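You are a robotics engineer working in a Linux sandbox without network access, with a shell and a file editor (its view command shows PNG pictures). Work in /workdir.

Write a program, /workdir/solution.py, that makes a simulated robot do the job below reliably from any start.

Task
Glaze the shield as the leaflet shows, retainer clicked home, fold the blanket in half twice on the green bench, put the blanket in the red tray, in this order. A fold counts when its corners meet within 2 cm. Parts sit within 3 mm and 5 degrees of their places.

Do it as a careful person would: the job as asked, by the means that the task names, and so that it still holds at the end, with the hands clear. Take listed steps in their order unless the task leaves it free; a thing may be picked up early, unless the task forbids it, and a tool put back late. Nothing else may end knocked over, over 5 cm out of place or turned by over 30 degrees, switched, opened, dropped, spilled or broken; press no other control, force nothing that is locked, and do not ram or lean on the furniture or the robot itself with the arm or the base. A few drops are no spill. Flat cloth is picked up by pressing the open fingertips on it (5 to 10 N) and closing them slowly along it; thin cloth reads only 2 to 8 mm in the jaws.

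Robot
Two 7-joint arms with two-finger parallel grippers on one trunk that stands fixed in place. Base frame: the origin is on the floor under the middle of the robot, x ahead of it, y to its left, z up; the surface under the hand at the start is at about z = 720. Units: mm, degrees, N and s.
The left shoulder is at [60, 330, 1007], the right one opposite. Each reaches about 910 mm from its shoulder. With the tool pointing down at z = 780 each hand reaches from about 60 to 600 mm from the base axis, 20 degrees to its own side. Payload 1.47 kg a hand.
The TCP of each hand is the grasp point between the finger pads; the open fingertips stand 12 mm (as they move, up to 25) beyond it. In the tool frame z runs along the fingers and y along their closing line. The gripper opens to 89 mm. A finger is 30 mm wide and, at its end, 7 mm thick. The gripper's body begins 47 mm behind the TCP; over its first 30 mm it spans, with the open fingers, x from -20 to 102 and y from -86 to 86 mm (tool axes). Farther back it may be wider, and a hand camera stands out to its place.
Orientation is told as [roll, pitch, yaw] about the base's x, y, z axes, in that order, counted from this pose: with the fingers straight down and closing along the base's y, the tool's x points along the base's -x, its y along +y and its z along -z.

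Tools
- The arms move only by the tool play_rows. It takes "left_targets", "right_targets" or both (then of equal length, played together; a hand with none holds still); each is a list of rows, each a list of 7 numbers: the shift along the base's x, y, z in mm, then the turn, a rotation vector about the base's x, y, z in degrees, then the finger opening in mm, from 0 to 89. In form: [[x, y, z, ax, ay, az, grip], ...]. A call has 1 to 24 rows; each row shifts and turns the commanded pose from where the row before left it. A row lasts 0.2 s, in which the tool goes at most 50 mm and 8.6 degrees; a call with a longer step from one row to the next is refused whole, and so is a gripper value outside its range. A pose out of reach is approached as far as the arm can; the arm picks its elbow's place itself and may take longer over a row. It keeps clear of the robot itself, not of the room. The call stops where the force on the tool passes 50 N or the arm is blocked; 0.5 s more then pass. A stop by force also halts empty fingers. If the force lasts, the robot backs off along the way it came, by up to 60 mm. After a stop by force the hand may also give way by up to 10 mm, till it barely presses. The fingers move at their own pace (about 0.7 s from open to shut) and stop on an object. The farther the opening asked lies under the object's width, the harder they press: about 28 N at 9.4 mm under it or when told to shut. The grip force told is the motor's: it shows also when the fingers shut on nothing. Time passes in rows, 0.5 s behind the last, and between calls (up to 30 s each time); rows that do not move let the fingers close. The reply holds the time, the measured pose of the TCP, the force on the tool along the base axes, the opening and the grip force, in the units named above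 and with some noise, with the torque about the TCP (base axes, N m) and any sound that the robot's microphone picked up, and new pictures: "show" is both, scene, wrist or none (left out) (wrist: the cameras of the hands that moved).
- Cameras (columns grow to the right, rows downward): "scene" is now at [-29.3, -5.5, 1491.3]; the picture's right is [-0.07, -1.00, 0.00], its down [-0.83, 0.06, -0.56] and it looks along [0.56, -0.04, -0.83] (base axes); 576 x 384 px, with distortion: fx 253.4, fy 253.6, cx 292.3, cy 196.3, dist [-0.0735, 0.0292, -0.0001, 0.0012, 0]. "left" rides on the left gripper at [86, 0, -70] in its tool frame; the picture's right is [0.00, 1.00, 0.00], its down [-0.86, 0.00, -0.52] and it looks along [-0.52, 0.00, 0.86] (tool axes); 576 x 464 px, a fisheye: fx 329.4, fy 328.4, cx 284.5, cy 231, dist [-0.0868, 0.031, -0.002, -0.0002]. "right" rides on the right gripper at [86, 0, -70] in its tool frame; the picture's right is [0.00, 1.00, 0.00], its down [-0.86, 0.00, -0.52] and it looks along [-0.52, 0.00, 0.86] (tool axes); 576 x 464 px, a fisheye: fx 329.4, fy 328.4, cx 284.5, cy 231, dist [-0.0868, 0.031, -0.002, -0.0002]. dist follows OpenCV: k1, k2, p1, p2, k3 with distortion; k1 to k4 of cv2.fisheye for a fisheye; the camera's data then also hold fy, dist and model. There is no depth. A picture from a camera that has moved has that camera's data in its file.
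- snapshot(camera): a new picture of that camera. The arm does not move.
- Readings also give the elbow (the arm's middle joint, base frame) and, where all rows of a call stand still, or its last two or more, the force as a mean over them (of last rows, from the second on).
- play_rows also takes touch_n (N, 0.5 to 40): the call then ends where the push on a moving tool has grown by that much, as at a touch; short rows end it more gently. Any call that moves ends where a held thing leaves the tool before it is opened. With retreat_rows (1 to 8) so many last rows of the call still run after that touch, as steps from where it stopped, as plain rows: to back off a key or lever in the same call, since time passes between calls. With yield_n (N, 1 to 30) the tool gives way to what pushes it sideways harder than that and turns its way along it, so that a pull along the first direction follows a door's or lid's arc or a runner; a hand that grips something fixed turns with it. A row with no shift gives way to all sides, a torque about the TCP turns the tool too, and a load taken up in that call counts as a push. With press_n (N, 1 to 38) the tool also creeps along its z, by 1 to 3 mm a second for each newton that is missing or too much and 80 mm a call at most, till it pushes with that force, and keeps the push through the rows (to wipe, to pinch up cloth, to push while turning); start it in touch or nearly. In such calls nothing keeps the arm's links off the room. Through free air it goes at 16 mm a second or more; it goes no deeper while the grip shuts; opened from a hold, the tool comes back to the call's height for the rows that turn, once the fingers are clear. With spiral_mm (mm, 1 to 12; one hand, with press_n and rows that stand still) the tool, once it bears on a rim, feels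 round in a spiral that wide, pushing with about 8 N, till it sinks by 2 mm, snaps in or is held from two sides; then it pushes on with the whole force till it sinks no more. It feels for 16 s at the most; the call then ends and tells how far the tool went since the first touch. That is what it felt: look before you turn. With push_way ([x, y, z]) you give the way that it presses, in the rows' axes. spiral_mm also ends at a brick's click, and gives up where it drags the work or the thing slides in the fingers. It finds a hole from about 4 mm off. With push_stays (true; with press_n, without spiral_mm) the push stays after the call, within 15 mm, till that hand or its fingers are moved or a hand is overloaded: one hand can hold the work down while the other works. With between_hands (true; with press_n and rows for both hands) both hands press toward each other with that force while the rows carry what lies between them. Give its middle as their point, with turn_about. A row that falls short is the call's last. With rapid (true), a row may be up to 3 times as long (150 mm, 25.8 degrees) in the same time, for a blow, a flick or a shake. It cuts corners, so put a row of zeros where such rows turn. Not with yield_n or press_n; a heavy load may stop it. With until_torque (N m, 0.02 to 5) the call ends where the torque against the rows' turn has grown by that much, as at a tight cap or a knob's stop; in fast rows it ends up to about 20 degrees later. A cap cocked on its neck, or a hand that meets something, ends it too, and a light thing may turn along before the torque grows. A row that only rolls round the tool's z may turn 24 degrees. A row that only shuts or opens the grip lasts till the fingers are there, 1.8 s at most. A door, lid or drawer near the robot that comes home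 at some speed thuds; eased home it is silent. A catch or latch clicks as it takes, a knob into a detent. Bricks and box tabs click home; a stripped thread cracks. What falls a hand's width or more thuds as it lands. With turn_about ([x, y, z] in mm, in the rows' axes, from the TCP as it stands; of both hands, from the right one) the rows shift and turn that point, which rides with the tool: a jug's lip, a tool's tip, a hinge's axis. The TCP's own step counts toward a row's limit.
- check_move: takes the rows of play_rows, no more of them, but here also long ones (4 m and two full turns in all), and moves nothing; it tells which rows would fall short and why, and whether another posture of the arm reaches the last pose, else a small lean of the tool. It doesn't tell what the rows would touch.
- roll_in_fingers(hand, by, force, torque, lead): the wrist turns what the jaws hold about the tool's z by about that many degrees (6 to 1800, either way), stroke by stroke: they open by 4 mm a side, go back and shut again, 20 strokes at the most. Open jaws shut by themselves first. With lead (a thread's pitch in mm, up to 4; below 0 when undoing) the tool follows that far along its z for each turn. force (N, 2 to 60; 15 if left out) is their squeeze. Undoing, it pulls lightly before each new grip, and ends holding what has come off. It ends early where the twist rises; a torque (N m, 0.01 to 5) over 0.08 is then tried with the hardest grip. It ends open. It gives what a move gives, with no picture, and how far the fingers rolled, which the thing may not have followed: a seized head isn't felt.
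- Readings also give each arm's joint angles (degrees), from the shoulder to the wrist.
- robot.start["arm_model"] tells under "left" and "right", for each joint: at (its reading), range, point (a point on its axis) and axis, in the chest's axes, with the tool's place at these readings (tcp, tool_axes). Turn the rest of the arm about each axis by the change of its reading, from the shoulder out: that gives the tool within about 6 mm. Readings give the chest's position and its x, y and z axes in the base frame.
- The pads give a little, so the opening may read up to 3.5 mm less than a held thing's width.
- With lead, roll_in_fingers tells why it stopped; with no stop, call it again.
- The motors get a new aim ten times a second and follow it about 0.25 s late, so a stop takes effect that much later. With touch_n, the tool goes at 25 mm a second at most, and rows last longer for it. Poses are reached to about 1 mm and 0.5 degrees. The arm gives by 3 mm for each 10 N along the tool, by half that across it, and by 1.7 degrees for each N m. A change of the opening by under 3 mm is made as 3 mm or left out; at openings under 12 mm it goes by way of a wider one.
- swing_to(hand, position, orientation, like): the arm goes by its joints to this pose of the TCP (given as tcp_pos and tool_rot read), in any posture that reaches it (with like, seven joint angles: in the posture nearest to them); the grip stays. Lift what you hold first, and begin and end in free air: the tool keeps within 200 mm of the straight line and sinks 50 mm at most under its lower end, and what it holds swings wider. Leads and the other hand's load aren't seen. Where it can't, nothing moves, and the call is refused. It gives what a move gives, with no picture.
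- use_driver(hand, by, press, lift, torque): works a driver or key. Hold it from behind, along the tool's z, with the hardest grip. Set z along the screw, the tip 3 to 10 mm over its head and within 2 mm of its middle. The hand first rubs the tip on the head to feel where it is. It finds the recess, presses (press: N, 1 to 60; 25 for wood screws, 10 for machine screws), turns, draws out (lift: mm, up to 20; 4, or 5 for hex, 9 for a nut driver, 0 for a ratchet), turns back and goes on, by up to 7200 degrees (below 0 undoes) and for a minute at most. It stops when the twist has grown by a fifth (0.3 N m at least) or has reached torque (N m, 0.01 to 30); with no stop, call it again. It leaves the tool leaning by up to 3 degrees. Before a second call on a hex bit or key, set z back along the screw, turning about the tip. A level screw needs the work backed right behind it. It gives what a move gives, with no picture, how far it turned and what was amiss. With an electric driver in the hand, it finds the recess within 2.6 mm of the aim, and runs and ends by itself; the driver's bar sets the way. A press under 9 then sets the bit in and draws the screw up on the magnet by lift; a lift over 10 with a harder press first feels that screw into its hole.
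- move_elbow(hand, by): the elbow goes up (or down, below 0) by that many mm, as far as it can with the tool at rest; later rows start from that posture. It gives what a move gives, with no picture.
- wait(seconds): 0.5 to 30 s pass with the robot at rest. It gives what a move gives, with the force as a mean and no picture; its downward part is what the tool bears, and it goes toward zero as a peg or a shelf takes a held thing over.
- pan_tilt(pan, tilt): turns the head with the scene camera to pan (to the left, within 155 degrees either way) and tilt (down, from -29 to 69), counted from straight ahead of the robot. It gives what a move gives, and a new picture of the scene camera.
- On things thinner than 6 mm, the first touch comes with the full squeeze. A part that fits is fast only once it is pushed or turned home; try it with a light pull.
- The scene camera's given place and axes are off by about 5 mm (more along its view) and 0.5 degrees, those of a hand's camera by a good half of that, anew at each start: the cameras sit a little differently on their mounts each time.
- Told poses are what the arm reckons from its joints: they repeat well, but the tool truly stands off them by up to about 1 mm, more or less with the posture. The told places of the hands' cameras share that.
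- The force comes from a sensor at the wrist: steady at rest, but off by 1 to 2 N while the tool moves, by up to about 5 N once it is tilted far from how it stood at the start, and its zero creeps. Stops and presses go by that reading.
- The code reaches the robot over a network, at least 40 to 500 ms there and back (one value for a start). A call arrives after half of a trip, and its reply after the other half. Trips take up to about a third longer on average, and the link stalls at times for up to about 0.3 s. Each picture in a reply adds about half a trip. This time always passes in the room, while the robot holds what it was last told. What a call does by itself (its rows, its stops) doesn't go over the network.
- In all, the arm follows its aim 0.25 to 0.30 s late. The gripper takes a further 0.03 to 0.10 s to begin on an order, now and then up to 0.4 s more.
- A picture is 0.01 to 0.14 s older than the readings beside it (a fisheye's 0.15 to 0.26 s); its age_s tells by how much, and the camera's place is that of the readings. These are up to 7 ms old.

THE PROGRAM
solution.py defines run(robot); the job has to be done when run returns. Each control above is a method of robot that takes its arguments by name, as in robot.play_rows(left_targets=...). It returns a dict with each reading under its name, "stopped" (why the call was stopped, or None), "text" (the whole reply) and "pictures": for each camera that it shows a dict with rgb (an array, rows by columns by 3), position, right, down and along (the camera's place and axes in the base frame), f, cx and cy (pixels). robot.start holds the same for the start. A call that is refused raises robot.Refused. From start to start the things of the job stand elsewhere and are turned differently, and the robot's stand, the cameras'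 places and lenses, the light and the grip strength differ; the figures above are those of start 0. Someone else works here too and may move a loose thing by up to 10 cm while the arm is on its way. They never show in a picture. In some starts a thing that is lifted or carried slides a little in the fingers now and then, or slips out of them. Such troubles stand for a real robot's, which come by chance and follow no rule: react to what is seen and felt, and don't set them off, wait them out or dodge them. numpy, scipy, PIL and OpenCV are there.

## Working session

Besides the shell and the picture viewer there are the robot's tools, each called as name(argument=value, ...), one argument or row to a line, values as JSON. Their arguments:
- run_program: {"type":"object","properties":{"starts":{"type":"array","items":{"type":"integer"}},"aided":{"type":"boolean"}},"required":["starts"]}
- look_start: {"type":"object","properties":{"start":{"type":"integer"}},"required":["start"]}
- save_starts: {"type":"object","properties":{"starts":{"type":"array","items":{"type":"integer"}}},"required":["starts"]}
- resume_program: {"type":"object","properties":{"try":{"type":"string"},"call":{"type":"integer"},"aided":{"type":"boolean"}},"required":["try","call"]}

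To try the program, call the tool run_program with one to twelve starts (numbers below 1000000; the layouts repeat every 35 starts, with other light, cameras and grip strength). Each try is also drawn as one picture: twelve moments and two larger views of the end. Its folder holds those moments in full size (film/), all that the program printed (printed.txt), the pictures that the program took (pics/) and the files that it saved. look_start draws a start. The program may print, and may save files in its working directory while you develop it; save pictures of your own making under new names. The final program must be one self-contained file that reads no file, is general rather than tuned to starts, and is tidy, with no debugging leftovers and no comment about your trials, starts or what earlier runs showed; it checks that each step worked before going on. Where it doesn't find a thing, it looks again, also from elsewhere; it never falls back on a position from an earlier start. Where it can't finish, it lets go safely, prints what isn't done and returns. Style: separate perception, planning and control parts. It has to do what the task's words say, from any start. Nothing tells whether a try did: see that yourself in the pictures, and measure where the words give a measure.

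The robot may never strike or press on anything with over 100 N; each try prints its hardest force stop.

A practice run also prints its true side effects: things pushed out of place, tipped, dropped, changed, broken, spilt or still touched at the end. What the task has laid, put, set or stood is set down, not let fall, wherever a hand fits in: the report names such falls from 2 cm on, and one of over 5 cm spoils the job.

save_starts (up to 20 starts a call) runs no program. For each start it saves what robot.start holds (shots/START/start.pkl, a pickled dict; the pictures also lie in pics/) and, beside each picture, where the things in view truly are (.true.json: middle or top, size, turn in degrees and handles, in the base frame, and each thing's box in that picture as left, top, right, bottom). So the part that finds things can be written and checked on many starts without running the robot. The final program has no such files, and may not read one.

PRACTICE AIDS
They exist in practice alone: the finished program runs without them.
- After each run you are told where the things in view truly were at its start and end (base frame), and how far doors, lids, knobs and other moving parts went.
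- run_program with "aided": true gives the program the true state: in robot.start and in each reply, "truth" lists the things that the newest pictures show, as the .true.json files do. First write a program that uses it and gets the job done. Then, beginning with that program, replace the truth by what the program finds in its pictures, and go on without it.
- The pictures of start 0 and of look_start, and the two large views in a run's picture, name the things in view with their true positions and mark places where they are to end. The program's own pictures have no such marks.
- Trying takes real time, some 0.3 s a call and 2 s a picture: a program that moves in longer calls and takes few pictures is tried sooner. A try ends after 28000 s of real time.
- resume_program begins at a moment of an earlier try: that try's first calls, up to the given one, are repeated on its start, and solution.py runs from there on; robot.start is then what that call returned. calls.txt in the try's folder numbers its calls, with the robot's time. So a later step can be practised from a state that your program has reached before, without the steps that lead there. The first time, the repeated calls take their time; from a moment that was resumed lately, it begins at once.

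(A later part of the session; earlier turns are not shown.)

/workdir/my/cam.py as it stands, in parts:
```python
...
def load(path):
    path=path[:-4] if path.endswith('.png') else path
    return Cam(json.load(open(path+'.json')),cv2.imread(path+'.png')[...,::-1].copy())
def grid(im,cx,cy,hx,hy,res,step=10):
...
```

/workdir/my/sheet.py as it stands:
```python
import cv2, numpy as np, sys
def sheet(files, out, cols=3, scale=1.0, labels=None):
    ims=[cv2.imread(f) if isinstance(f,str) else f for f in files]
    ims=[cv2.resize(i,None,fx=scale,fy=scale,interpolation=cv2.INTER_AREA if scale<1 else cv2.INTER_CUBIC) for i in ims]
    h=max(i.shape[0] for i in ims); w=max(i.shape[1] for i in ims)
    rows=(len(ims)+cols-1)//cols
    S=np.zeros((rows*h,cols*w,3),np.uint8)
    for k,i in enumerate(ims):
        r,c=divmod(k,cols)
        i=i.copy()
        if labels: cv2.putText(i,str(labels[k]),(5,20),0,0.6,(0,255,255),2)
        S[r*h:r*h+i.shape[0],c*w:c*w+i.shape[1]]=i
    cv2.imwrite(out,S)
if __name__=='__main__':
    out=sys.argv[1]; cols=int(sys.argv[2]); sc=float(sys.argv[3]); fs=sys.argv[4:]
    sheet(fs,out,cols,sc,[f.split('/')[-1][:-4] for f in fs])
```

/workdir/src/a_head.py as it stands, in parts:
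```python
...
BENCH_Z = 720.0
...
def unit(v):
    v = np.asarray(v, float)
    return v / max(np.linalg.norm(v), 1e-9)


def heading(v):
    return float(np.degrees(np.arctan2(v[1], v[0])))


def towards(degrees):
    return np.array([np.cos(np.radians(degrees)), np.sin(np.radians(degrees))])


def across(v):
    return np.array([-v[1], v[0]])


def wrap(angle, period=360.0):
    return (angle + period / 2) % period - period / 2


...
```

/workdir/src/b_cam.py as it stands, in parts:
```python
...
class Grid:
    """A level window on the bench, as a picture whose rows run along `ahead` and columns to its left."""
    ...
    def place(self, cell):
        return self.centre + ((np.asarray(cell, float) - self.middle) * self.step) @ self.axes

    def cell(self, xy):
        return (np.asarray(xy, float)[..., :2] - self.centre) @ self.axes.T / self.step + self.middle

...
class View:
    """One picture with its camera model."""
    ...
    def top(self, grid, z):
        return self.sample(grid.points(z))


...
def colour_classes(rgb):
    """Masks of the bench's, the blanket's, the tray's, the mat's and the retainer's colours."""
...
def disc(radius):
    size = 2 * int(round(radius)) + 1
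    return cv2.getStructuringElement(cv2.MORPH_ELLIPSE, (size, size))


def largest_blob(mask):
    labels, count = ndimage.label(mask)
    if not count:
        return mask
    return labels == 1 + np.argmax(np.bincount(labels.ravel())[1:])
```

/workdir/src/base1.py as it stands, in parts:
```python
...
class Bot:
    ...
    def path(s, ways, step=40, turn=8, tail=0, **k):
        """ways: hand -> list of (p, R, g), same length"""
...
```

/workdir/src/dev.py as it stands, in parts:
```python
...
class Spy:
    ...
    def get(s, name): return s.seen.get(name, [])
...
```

```bash
cd /workdir; for s in 0 2 4 6 8 10 1 3 5 9; do echo "== $s"; cut -c1-200 runs/007_start$s/log.txt | grep -v '^  '; done
```

```text
== 0
first [671.  -11.5] 96.89
pinch right [659.  -41.1] w 3.20 [[628, -29, 776], [716, -139, 722], [469, -161, 721], [497, -5, 721]]
hang P [[447, 111, 1288], [423, 78, 927], [387, 128, 827], [432, 67, 1036]] [ 424.9   89.5 1288.9]
A [351.5  99.5] 69.46 [[446, -280, 869], [350, -143, 723], [351, 100, 722], [484, -191, 721]]
pinch left [359.5  68.5] w 1.90 [[446, -280, 869], [348, -145, 723], [346, 89, 779], [479, -189, 721]]
hang A [[496, -194, 761], [414, -227, 910], [411, -181, 1298], [415, -261, 954]] [ 425.6 -169.2 1290.8]
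C [ 518. -214.] 115.98 [[494, -167, 724], [407, -7, 721], [409, 171, 905], [382, 3, 721]]
pinch right [ 500.3 -187.3] w 3.50 [[493, -168, 744], [417, -11, 721], [409, 171, 905], [385, 3, 721]]
one stretched 459.60 [-0.1 -2.7 -0.4] [ 0.3  3.1 -0.1] [[583, -249, 1031], [572, -54, 786], [581, 172, 1079], [593, -72, 854]]
one laid [[327, -248, 722], [561, -60, 734], [328, 160, 766], [506, -71, 726]] 0.43
B [561.5 -58. ] 104.19 [[330, -242, 723], [558, -54, 734], [327, 165, 767], [503, -64, 726]]
variant {}
pinch right [529.5 -56.5] w 2.60 [[353, -237, 723], [535, -53, 747], [328, 161, 766], [524, -62, 757]]
lifted [[383, -228, 723], [535, -53, 807], [324, 161, 761], [516, -54, 818]]
two stretched 330.70 [ 0.1 -0.7 -0.4] [0.1 1.4 0.1] [[481, -181, 802], [590, -210, 1113], [589, 93, 1138], [559, 131, 893]]
two laid [[550, -223, 721], [334, -208, 724], [337, 90, 761], [480, 123, 722]] 0.53
end [[550, -223, 721], [349, -225, 724], [295, 121, 721], [480, 123, 722]] 0.55
== 2
first [542.5 121.5] 106.12
pinch right [538.   89.8] w 2.40 [[651, 53, 721], [747, -46, 721], [517, -108, 721], [538, 96, 746]]
hang P [[447, 157, 920], [443, 269, 786], [535, 150, 976], [492, 203, 1263]] [ 474.6  190.7 1289.7]
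A [436. 216.] 147.38 [[465, -58, 721], [380, 200, 723], [468, -35, 721], [480, -204, 847]]
pinch left [435.1 184. ] w 2.90 [[464, -56, 721], [389, 207, 762], [468, -35, 721], [480, -204, 847]]
hang A [[532, -94, 918], [460, -33, 1255], [510, -97, 1012], [520, -94, 816]] [ 475.5  -69.9 1289.9]
C [499.  -94.5] 130.72 [[514, 99, 721], [443, 329, 866], [485, 113, 726], [482, -62, 721]]
pinch right [493.1 -63.1] w 2.90 [[515, 93, 721], [441, 327, 864], [492, 108, 726], [461, -65, 739]]
one stretched 430.70 [-0.4 -2.3 -0.6] [0.1 2.4 0.1] [[605, 58, 784], [595, 308, 1043], [690, 73, 838], [598, -165, 1026]]
one laid [[617, 45, 721], [333, 275, 721], [592, 79, 723], [352, -182, 721]] 0.43
B [610.   52.5] 98.68 [[613, 52, 721], [333, 277, 721], [590, 87, 724], [342, -176, 721]]
variant {'inside': 55}
pinch right [555.7  61. ] w 2.40 [[623, 61, 721], [333, 277, 721], [574, 80, 757], [354, -172, 721]]
lifted [[622, 62, 721], [333, 277, 721], [574, 79, 817], [360, -170, 721]]
two stretched 289.60 [-0.5 -3.  -0.7] [ 0.3  2.3 -0.1] [[662, 205, 773], [597, 237, 1122], [665, -89, 1125], [639, -117, 810]]
two laid [[685, 178, 721], [340, 203, 721], [404, -88, 730], [651, -134, 738]] 0.63
end [[686, 178, 721], [340, 207, 721], [426, -98, 723], [651, -134, 737]] 0.64
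== 4
first [420.5 108. ] 113.04
pinch right [438.   81.2] w 2.90 [[566, 42, 721], [657, -49, 724], [458, -100, 721], [435, 92, 741]]
hang P [[399, 230, 962], [445, 156, 781], [389, 191, 916], [434, 219, 1259]] [ 425.5  190.8 1289.4]
A [456.5 150. ] 112.14 [[374, 33, 721], [452, 151, 721], [395, -47, 721], [421, -188, 840]]
pinch left [458.5 118.1] w 2.90 [[362, 23, 721], [453, 128, 742], [397, -50, 721], [421, -188, 840]]
hang A [[425, -30, 921], [432, -89, 1253], [412, -143, 951], [464, -71, 778]] [ 424.8  -69.2 1289.7]
C [ 377. -111.] 123.55 [[423, 186, 721], [422, 279, 859], [421, 20, 722], [412, -92, 721]]
pinch right [389.9 -81.7] w 2.90 [[422, 186, 724], [422, 279, 859], [426, 11, 722], [408, -108, 748]]
one stretched 435.20 [ 0.4 -2.  -0.1] [-0.4  2.6 -0.3] [[565, 17, 852], [586, 257, 1038], [609, 51, 786], [554, -150, 1034]]
one laid [[470, 17, 721], [330, 255, 727], [577, 21, 721], [312, -141, 730]] 0.48
B [561.5  16.5] 97.79 [[456, 25, 721], [331, 258, 722], [564, 20, 721], [275, -126, 712]]
variant {'inside': 55, 'press': 3}
pinch right [508.   29.1] w 0.00 [[434, 15, 721], [330, 258, 722], [540, 7, 721], [301, -148, 633]]
pinch right [502.1  30.5] w 2.50 [[435, 15, 723], [330, 257, 723], [507, 14, 754], [299, -152, 644]]
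lifted [[438, 16, 723], [330, 255, 731], [507, 14, 814], [296, -158, 664]]
two stretched 311.60 [-0.5 -0.4 -0.4] [-0.1  0.4 -0.1] [[581, 265, 791], [585, 196, 1117], [577, -108, 1117], [570, -110, 772]]
two laid [[625, 249, 722], [331, 193, 738], [322, -106, 728], [552, -111, 723]] 0.71
end [[625, 249, 722], [331, 185, 739], [334, -128, 722], [552, -111, 723]] 0.71
== 6
first [516.5  92.5] 108.04
pinch right [539.6  70.4] w 2.70 [[641, 69, 721], [724, -49, 721], [491, -93, 721], [527, 88, 729]]
hang P [[364, 144, 912], [387, 86, 848], [472, 177, 1115], [416, 182, 1244]] [ 425.1  140.5 1289.9]
A [371.   11.5] 103.04 [[371, 4, 733], [378, 12, 726], [440, -189, 738], [415, -219, 840]]
pinch left [375.4 -20.2] w 2.70 [[377, -23, 769], [369, -9, 762], [439, -176, 737], [415, -219, 839]]
hang A [[434, -132, 1267], [431, -148, 1261], [499, -235, 952], [527, -188, 929]] [ 424.7 -120.4 1290.5]
C [516.5 -23. ] 95.99 [[427, 236, 873], [422, 222, 862], [518, -25, 721], [462, 1, 726]]
pinch right [493.7  -0.6] w 1.90 [[427, 236, 873], [422, 222, 862], [500, -15, 749], [480, -2, 724]]
one stretched 356.20 [-0.3 -7.4 -0.7] [ 0.5  7.1 -0.6] [[586, 184, 1045], [587, 168, 1035], [580, -174, 1038], [622, -19, 763]]
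one laid [[338, 185, 734], [334, 171, 734], [334, -170, 726], [567, -5, 721]] 0.44
B [582.5   8.5] 127.90 [[334, 189, 732], [332, 177, 735], [351, -165, 730], [569, 3, 721]]
variant {'inside': 12, 'opening': 50}
pinch right [570.6   7.3] w 2.40 [[334, 189, 732], [332, 177, 735], [374, -161, 733], [570, 4, 756]]
lifted [[335, 189, 732], [332, 178, 737], [392, -155, 734], [570, 5, 815]]
two stretched 314.30 [-0.2 -3.1 -0.6] [-0.5  2.7 -0.6] [[590, 165, 1122], [588, 153, 1127], [467, -55, 919], [582, -149, 1124]]
two laid [[334, 162, 733], [332, 150, 737], [362, -46, 723], [327, -147, 735]] 0.23
end [[341, 159, 730], [320, 140, 762], [362, -46, 723], [340, -152, 724]] 0.24
== 8
first [511.5 107.5] 105.60
pinch right [529.5  81. ] w 2.40 [[675, 23, 721], [769, -68, 725], [569, -73, 721], [531, 90, 746]]
hang P [[528, 221, 966], [542, 77, 789], [485, 123, 922], [541, 163, 1266]] [ 525.1  139.4 1289.5]
A [642.  94.] 134.31 [[480, -40, 721], [604, 63, 721], [488, -123, 721], [526, -241, 844]]
pinch left [631.8  63.7] w 2.40 [[474, -40, 721], [589, 82, 727], [487, -128, 721], [526, -241, 844]]
hang A [[513, -114, 982], [519, -106, 1219], [480, -103, 911], [524, -73, 807]] [ 524.8 -119.7 1290. ]
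C [514.5 -63.5] 142.77 [[548, 1, 721], [512, 276, 840], [479, 20, 727], [500, -48, 743]]
pinch right [506.3 -32.6] w 4.30 [[543, -6, 725], [510, 275, 839], [476, 4, 742], [486, -38, 758]]
one stretched 366.10 [-0.3 -7.5 -0.1] [-0.1  7.  -0.6] [[717, 48, 770], [659, 213, 1006], [646, -104, 962], [665, -180, 1044]]
one laid [[692, 24, 722], [402, 213, 721], [471, -124, 721], [413, -178, 734]] 0.53
B [688.5  20.5] 98.81 [[694, 27, 722], [399, 219, 721], [461, -112, 721], [393, -179, 733]]
variant {'inside': 45, 'opening': 30, 'press': 4}
pinch right [643.5  19.8] w 0.00 [[694, 27, 722], [399, 219, 721], [461, -112, 721], [393, -179, 733]]
pinch right [637.5  19.7] w 0.00 [[692, 23, 725], [399, 219, 721], [461, -112, 721], [393, -179, 733]]
pinch right [631.5  19.6] w 0.00 [[687, 26, 724], [399, 219, 721], [461, -112, 721], [393, -179, 733]]
CRASH Traceback (most recent call last):
<run_path>.Trouble: pinch

== 10
first [641.  -61.5] 105.73
pinch right [613.5 -45.2] w 3.50 [[554, 47, 721], [614, -55, 744], [426, -75, 721], [471, 95, 722]]
hang P [[457, 112, 963], [438, 200, 1253], [417, 221, 930], [463, 241, 789]] [ 425.3  190.6 1290.6]
A [435.5 213. ] 110.22 [[405, -114, 721], [425, -210, 841], [391, 1, 745], [429, 208, 741]]
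pinch left [431.  181.3] w 0.00 [[405, -116, 721], [425, -210, 841], [391, -1, 746], [430, 197, 732]]
pinch left [430.1 175.4] w 2.10 [[405, -117, 721], [425, -210, 841], [391, -1, 744], [434, 194, 751]]
hang A [[472, -66, 734], [466, -219, 725], [488, -16, 729], [287, -152, 724]] [ 425.2  -69.5 1289.7]
C [ 536. -240.] 227.70 [[472, -66, 734], [466, -219, 725], [488, -16, 729], [287, -152, 724]]
pinch right [ 518.4 -213.3] w 0.00 [[478, -72, 727], [471, -231, 725], [488, -15, 730], [287, -152, 721]]
pinch right [ 515.1 -208.2] w 2.10 [[482, -65, 732], [472, -253, 725], [487, -14, 732], [286, -159, 721]]
one stretched 469.90 [-0.5  0.6 -0.3] [-0.6  0.9 -3.1] [[664, -115, 821], [561, -137, 958], [596, -105, 721], [375, -134, 729]]
one laid [[525, -113, 750], [375, -227, 759], [541, -30, 747], [290, -108, 734]] 0.20
B [548.  -37.5] 93.43 [[521, -115, 749], [403, -222, 743], [541, -30, 747], [287, -105, 732]]
variant {'inside': 36, 'press': 3}
pinch right [512.  -37.3] w 3.10 [[534, -129, 751], [398, -226, 743], [530, -46, 756], [291, -96, 732]]
lifted [[538, -135, 780], [400, -221, 743], [529, -46, 816], [303, -78, 732]]
two stretched 329.90 [-0.3 -0.2 -0.1] [ 0.1  0.6 -3.1] [[626, -121, 1072], [568, -118, 841], [581, -122, 1113], [663, -44, 895]]
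two laid [[291, -173, 721], [503, -119, 725], [326, -118, 724], [533, -110, 754]] 0.20
end [[287, -166, 721], [504, -118, 725], [350, -139, 729], [534, -112, 752]] 0.20
== 1
first [440.5  -7. ] 107.65
pinch right [456.9 -34.5] w 2.40 [[569, -10, 721], [670, -113, 721], [469, -205, 721], [445, -34, 743]]
hang P [[449, 226, 972], [499, 27, 776], [450, 45, 918], [475, 107, 1252]] [ 475.    90.5 1288.9]
A [454.  62.] 138.16 [[492, -32, 722], [470, 23, 721], [417, -135, 721], [464, -297, 842]]
pinch left [451.6  30.1] w 2.40 [[495, -31, 727], [484, 26, 729], [419, -137, 721], [464, -297, 842]]
one stretched 399.10 [ 0.  -0.7 -0.2] [ 0.1  0.3 -0.1] [[690, -27, 836], [607, 155, 1075], [586, -9, 876], [625, -227, 1098]]
one laid [[640, 3, 721], [346, 146, 721], [535, -9, 721], [369, -227, 726]] 0.53
B [641.5   3.5] 97.91 [[640, 4, 721], [346, 146, 721], [534, -9, 721], [377, -234, 742]]
variant {}
pinch right [609.6   1.1] w 1.50 [[623, 20, 749], [345, 147, 721], [535, -6, 722], [400, -229, 742]]
lifted [[624, 21, 812], [345, 148, 721], [536, -3, 723], [434, -221, 742]]
two stretched 269.40 [ 0.1 -2.7 -0.4] [ 0.   2.1 -0.3] [[658, -182, 1127], [612, 95, 1092], [663, 105, 844], [628, -134, 759]]
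two laid [[400, -180, 734], [342, 83, 721], [525, 79, 721], [635, -122, 721]] 0.47
end [[380, -192, 728], [409, 132, 723], [525, 78, 721], [635, -122, 721]] 0.54
== 3
first [462.5 108. ] 104.83
pinch right [479.2  80.7] w 2.40 [[601, 52, 721], [700, -43, 723], [485, -77, 721], [475, 93, 741]]
hang P [[452, 212, 959], [467, 130, 786], [405, 145, 922], [432, 218, 1259]] [ 424.2  189.5 1289.9]
A [506.  166.5] 107.40 [[419, 53, 722], [513, 169, 721], [427, -65, 721], [420, -189, 839]]
pinch left [496.3 136. ] w 2.40 [[433, 78, 730], [503, 144, 740], [427, -66, 721], [420, -189, 839]]
one stretched 399.30 [-0.1 -0.7 -0.4] [ 0.   0.5 -0.4] [[578, 151, 1050], [591, 268, 1088], [566, 52, 851], [583, -127, 1090]]
one laid [[380, 156, 724], [337, 270, 721], [510, 45, 722], [327, -120, 726]] 0.37
B [507.5  39. ] 100.35 [[380, 156, 724], [337, 270, 721], [510, 45, 722], [324, -122, 726]]
variant {}
pinch right [475.6  41. ] w 2.00 [[388, 157, 724], [337, 270, 721], [489, 45, 745], [357, -126, 726]]
lifted [[390, 159, 735], [337, 270, 721], [490, 44, 807], [399, -119, 729]]
two stretched 313.90 [-0.1 -2.2 -0.6] [ 0.2  2.1 -1.2] [[550, 218, 866], [592, 227, 1108], [598, -108, 1113], [569, -40, 776]]
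two laid [[471, 239, 721], [338, 227, 721], [345, -98, 723], [593, 3, 721]] 0.54
end [[470, 239, 721], [351, 221, 721], [351, -103, 732], [593, 3, 721]] 0.54
== 5
first [426.5  -7. ] 106.76
pinch right [437.2 -37.1] w 2.40 [[534, -61, 721], [631, -139, 721], [427, -201, 721], [420, -33, 746]]
hang P [[385, 87, 963], [501, 75, 766], [393, 65, 912], [421, 99, 1248]] [ 425.5   90.5 1289.2]
A [513.5  57.5] 125.21 [[314, -51, 721], [489, 38, 721], [385, -130, 721], [410, -303, 841]]
pinch left [506.5  26.3] w 2.40 [[306, -56, 721], [474, 38, 739], [390, -127, 721], [410, -303, 841]]
one stretched 400.50 [ 0.1 -0.3 -0.2] [ 0.1  0.4 -0.2] [[548, 0, 913], [556, 176, 1086], [543, -47, 838], [570, -234, 1094]]
one laid [[451, 5, 728], [303, 174, 721], [454, -85, 721], [317, -228, 732]] 0.33
B [495.5 -79. ] 125.08 [[451, 5, 728], [303, 173, 721], [454, -85, 721], [328, -224, 743]]
variant {}
pinch right [463.9 -74.1] w 6.10 [[448, 0, 745], [303, 174, 721], [459, -88, 757], [348, -222, 743]]
lifted [[462, 10, 721], [300, 179, 723], [459, -87, 817], [372, -212, 743]]
two stretched 299.30 [ 0.1 -1.6 -0.1] [-0.1  1.7 -0.3] [[540, 153, 905], [557, 125, 1103], [572, -193, 1123], [587, -173, 842]]
two laid [[477, 183, 721], [304, 124, 721], [318, -189, 734], [528, -175, 751]] 0.55
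end [[470, 185, 721], [308, 125, 721], [323, -187, 747], [528, -175, 751]] 0.56
== 9
first [550.5  85. ] 107.65
pinch right [559.9  54.4] w 2.40 [[659, 48, 721], [754, -54, 721], [528, -105, 721], [554, 66, 741]]
hang P [[547, 213, 966], [545, 73, 788], [497, 138, 914], [532, 167, 1260]] [ 524.6  139.5 1289.7]
A [592.5  92.5] 138.54 [[461, -9, 733], [554, 55, 721], [465, -100, 721], [516, -239, 841]]
pinch left [584.4  61.5] w 2.40 [[455, -13, 731], [545, 73, 726], [468, -104, 721], [516, -239, 841]]
one stretched 401.40 [ 0.1 -0.3 -0.4] [-0.2  0.3 -0.4] [[640, 46, 935], [659, 222, 1065], [648, -4, 831], [687, -176, 1093]]
one laid [[515, 48, 721], [399, 222, 721], [580, -13, 721], [423, -172, 725]] 0.38
B [610.5 -30.5] 137.00 [[515, 48, 721], [399, 223, 721], [580, -13, 721], [426, -174, 730]]
variant {}
pinch right [580.1 -20.6] w 2.80 [[531, 48, 723], [402, 222, 721], [584, -10, 764], [453, -172, 729]]
lifted [[533, 51, 723], [411, 221, 721], [583, -10, 824], [487, -162, 729]]
two stretched 303.40 [ 0.3 -1.6 -0.1] [-0.1  2.  -0.3] [[667, 207, 916], [667, 178, 1087], [699, -137, 1137], [642, -126, 824]]
two laid [[546, 223, 723], [412, 163, 721], [440, -135, 743], [656, -119, 742]] 0.50
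end [[545, 223, 723], [409, 161, 721], [425, -140, 737], [656, -119, 742]] 0.51
```

```bash
cd /workdir
python3 -c "
import cv2,sys,glob,os,numpy as np
sys.path.insert(0,'my')
from sheet import sheet
fs=[];lb=[]
for r in (0,2,4,8,1,3):
    for k in (2,3,4,5):
        f=f'runs/007_start{r}/o{k}.png'
        fs.append(f if os.path.exists(f) else np.zeros((10,10,3),np.uint8)); lb.append(f'{r} o{k}')
    f=sorted(glob.glob(f'runs/007_start{r}/v/*scene.png'))
    fs.append(cv2.resize(cv2.imread(f[-2])[:260,140:440],(400,347))); lb.append('')
sheet(fs,'my/a.png',5,0.8,lb)
"
```

```text
(no output)
```

View /workdir/my/a.png

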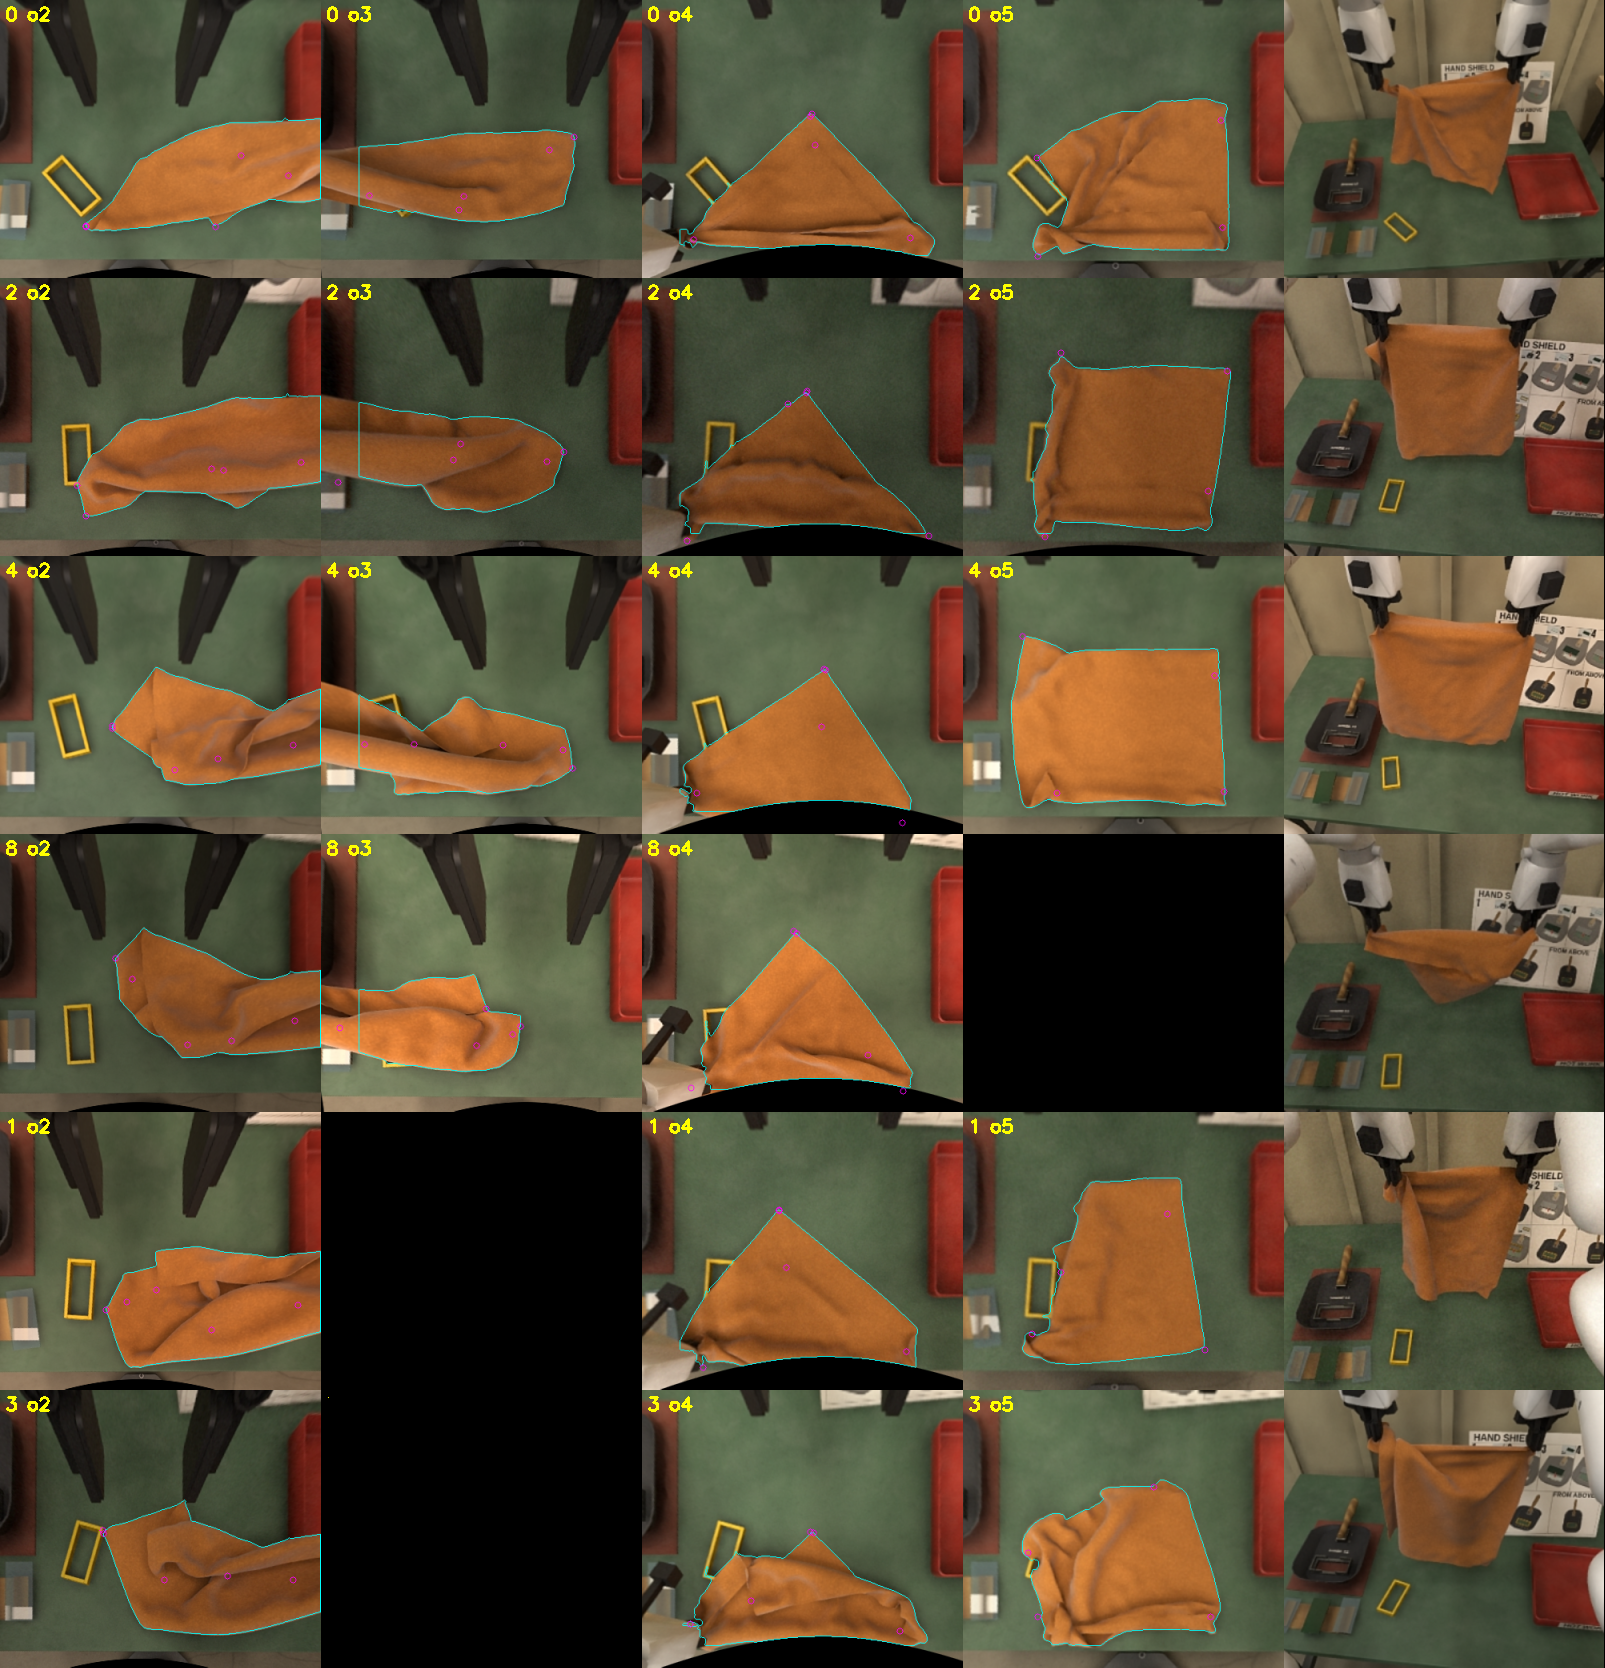

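```bash
cd /workdir
cat > src/d_outline.py <<'E'

Vertex = namedtuple("Vertex", "xy inward angle blunt runs index")


class Outline:
    """The blanket's outline on the bench, with its corners and straight edges."""

    SPACING = 2.0

    def __init__(self, view, grid, allowed=True, z=BENCH_Z + 2):
        self.grid, self.top = grid, view.top(grid, z)
        classes = colour_classes(self.top)
        mask = cv2.morphologyEx((classes["cloth"] & allowed).astype(np.uint8), cv2.MORPH_OPEN, disc(2.0 / grid.step))
        self.mask = ndimage.binary_fill_holes(largest_blob(mask > 0))
        self.area = self.mask.sum() * grid.step ** 2
        self.rim, self.seen, self.vertices = np.zeros((0, 2)), np.zeros(0, bool), []
        if self.area > 300:
            self.centre = grid.xy[self.mask].mean(0)
            self._trace(classes["bench"] | classes["red"] | classes["mat"])
            self._find_vertices()

    def _trace(self, ground):
        contours = cv2.findContours(self.mask.astype(np.uint8), cv2.RETR_EXTERNAL, cv2.CHAIN_APPROX_NONE)[0]
        rim = ndimage.gaussian_filter1d(self.grid.place(max(contours, key=len)[:, 0, ::-1]), 1.0, axis=0, mode="wrap")
        if cv2.contourArea(rim.astype(np.float32), oriented=True) < 0:
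            rim = rim[::-1]
        closed = np.vstack([rim, rim[:1]])
        length = np.r_[0, np.cumsum(np.linalg.norm(np.diff(closed, axis=0), axis=1))]
        marks = np.arange(0, length[-1], self.SPACING)
        self.rim = np.column_stack([np.interp(marks, length, closed[:, k]) for k in (0, 1)])
        gap = ndimage.distance_transform_edt(~ndimage.binary_opening(ground)) * self.grid.step
        self.seen = ndimage.map_coordinates(gap, self.grid.cell(self.rim).T, order=1) < 9

    def stretch(self, index, first, last):
        """Rim points from `first` to `last` mm beyond the rim point `index`."""
        steps = np.linspace(first, last, int(abs(last - first) / self.SPACING) + 1) / self.SPACING
        return self.rim[(index + np.round(steps).astype(int)) % len(self.rim)]

    def run(self, index, way, slack=7.0):
        """How far the rim goes on straight from a rim point."""
        points = self.stretch(index, 0, way * min(420, len(self.rim) * self.SPACING / 2)) - self.rim[index]
        for count in range(8, len(points), 2):
            bow = np.abs(points[:count] @ across(unit(points[count]))).max()
            if bow > slack or not self.seen[(index + way * count) % len(self.rim)]:
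                break
        return float(np.linalg.norm(points[min(count, len(points) - 1) - 2]))

    def _find_vertices(self):
        back, ahead = (np.roll(self.rim, way * 11, 0) - self.rim for way in (1, -1))
        bend = wrap(np.degrees(np.arctan2(ahead[:, 1], ahead[:, 0]) - np.arctan2(-back[:, 1], -back[:, 0])))
        peaks = (bend == ndimage.maximum_filter1d(bend, 25, mode="wrap")) & (bend > 28)
        for index in np.flatnonzero(peaks & (ndimage.uniform_filter1d(self.seen * 1.0, 17, mode="wrap") > 0.8)):
            lines = [fit_line(self.stretch(index, way * 8, way * 44)) for way in (-1, 1)]
            angle = (heading(lines[0][1]) - heading(lines[1][1])) % 360
            meet = cross_lines(*lines) if 30 < angle < 150 else self.rim[index]
            blunt = float(np.linalg.norm(meet - self.rim[index]))
            self.vertices.append(Vertex(meet if blunt < 5 else self.rim[index],
                                        towards(heading(lines[1][1]) + angle / 2), angle, blunt,
                                        (self.run(index, -1), self.run(index, 1)), index))

    def between(self, a, b):
        """The rim from vertex a to vertex b, going round to the left."""
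        return self.stretch(a.index, 0, (b.index - a.index) % len(self.rim) * self.SPACING)


def fit_line(points):
    """A point of the best line, and its direction from the first point to the last."""
    middle = points.mean(0)
    way = np.linalg.svd(points - middle, full_matrices=False)[2][0]
    return middle, way if way @ (points[-1] - points[0]) >= 0 else -way


def cross_lines(first, second):
    (p, u), (q, v) = first, second
    return p + u * ((q - p) @ across(v)) / (u @ across(v))

E
cat > my/vt.py <<'E'
import sys; sys.path.insert(0,'/workdir'); sys.path.insert(0,'/workdir/my')
import json, numpy as np, cv2, glob, types
from sheet import sheet
def mod(*parts):
    m=types.ModuleType('m'); exec(compile(''.join(open(f'/workdir/src/{p}.py').read() for p in parts),'cat','exec'),m.__dict__); return m
def pic(path):
    path=path.rsplit('.',1)[0] if path.endswith(('.png','.json')) else path
    d=json.load(open(path+'.json')); d['rgb']=cv2.imread(path+'.png')[...,::-1]; return d
def tr(d,name): return [t for t in d.get('truth') or [] if t['name']==name]
def draw(o,marks=(),pairs=(),scale=1):
    im=o.top.astype(np.uint8)[::-1,::-1,::-1].copy(); H,W=im.shape[:2]
    im=cv2.resize(im,None,fx=scale,fy=scale)
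    def px(p):
        c=o.grid.cell(p); return (int((W-1-c[1]+.5)*scale),int((H-1-c[0]+.5)*scale))
    for p,s in zip(o.rim,o.seen):
        if not s: cv2.circle(im,px(p),0,(0,0,255),1)
    for m in marks: cv2.circle(im,px(m),4,(255,0,255),1)
    for v in o.vertices:
        cv2.line(im,px(v.xy),px(v.xy+v.inward*15),(255,255,0),1)
        q=px(v.xy); cv2.putText(im,'%d/%d %d %d'%(v.angle,v.blunt,*v.runs),(min(max(q[0]-40,0),im.shape[1]-110),max(q[1]-4,10)),0,0.38,(255,255,255),1)
    for a,b in pairs: cv2.line(im,px(a),px(b),(0,255,0),1)
    return im
E
python3 - <<'E'
import sys; sys.path.insert(0,'/workdir/my')
from vt import *
s=mod('a_head','b_cam','d_outline')
ims=[];lb=[]
for r in (0,2,4,1,3,5,9):
    fs=sorted(glob.glob(f'/workdir/runs/007_start{r}/v/*right.png'))
    for f in (fs[0],fs[-3],fs[-1]):
        d=pic(f); t=json.load(open(f'/workdir/shots/{r}/pics/000_scene.true.json'))['things']; t=[x for x in t if x['name']=='blanket tray'][0]['top']; S=np.array([t[0]+96,t[1]+725])
        g=s.Grid([S[0]-361+200,S[1]-355],(230,290),1.5)
        o=s.Outline(s.View(d),g,(g.xy[...,1]<S[1]-100))
        ims.append(draw(o,tr(d,'blanket')[0]['own_corners'])); lb.append(r)
sheet(ims[:18],'/workdir/my/a.png',6,0.85,lb)
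E
```

```text
(no output)
```

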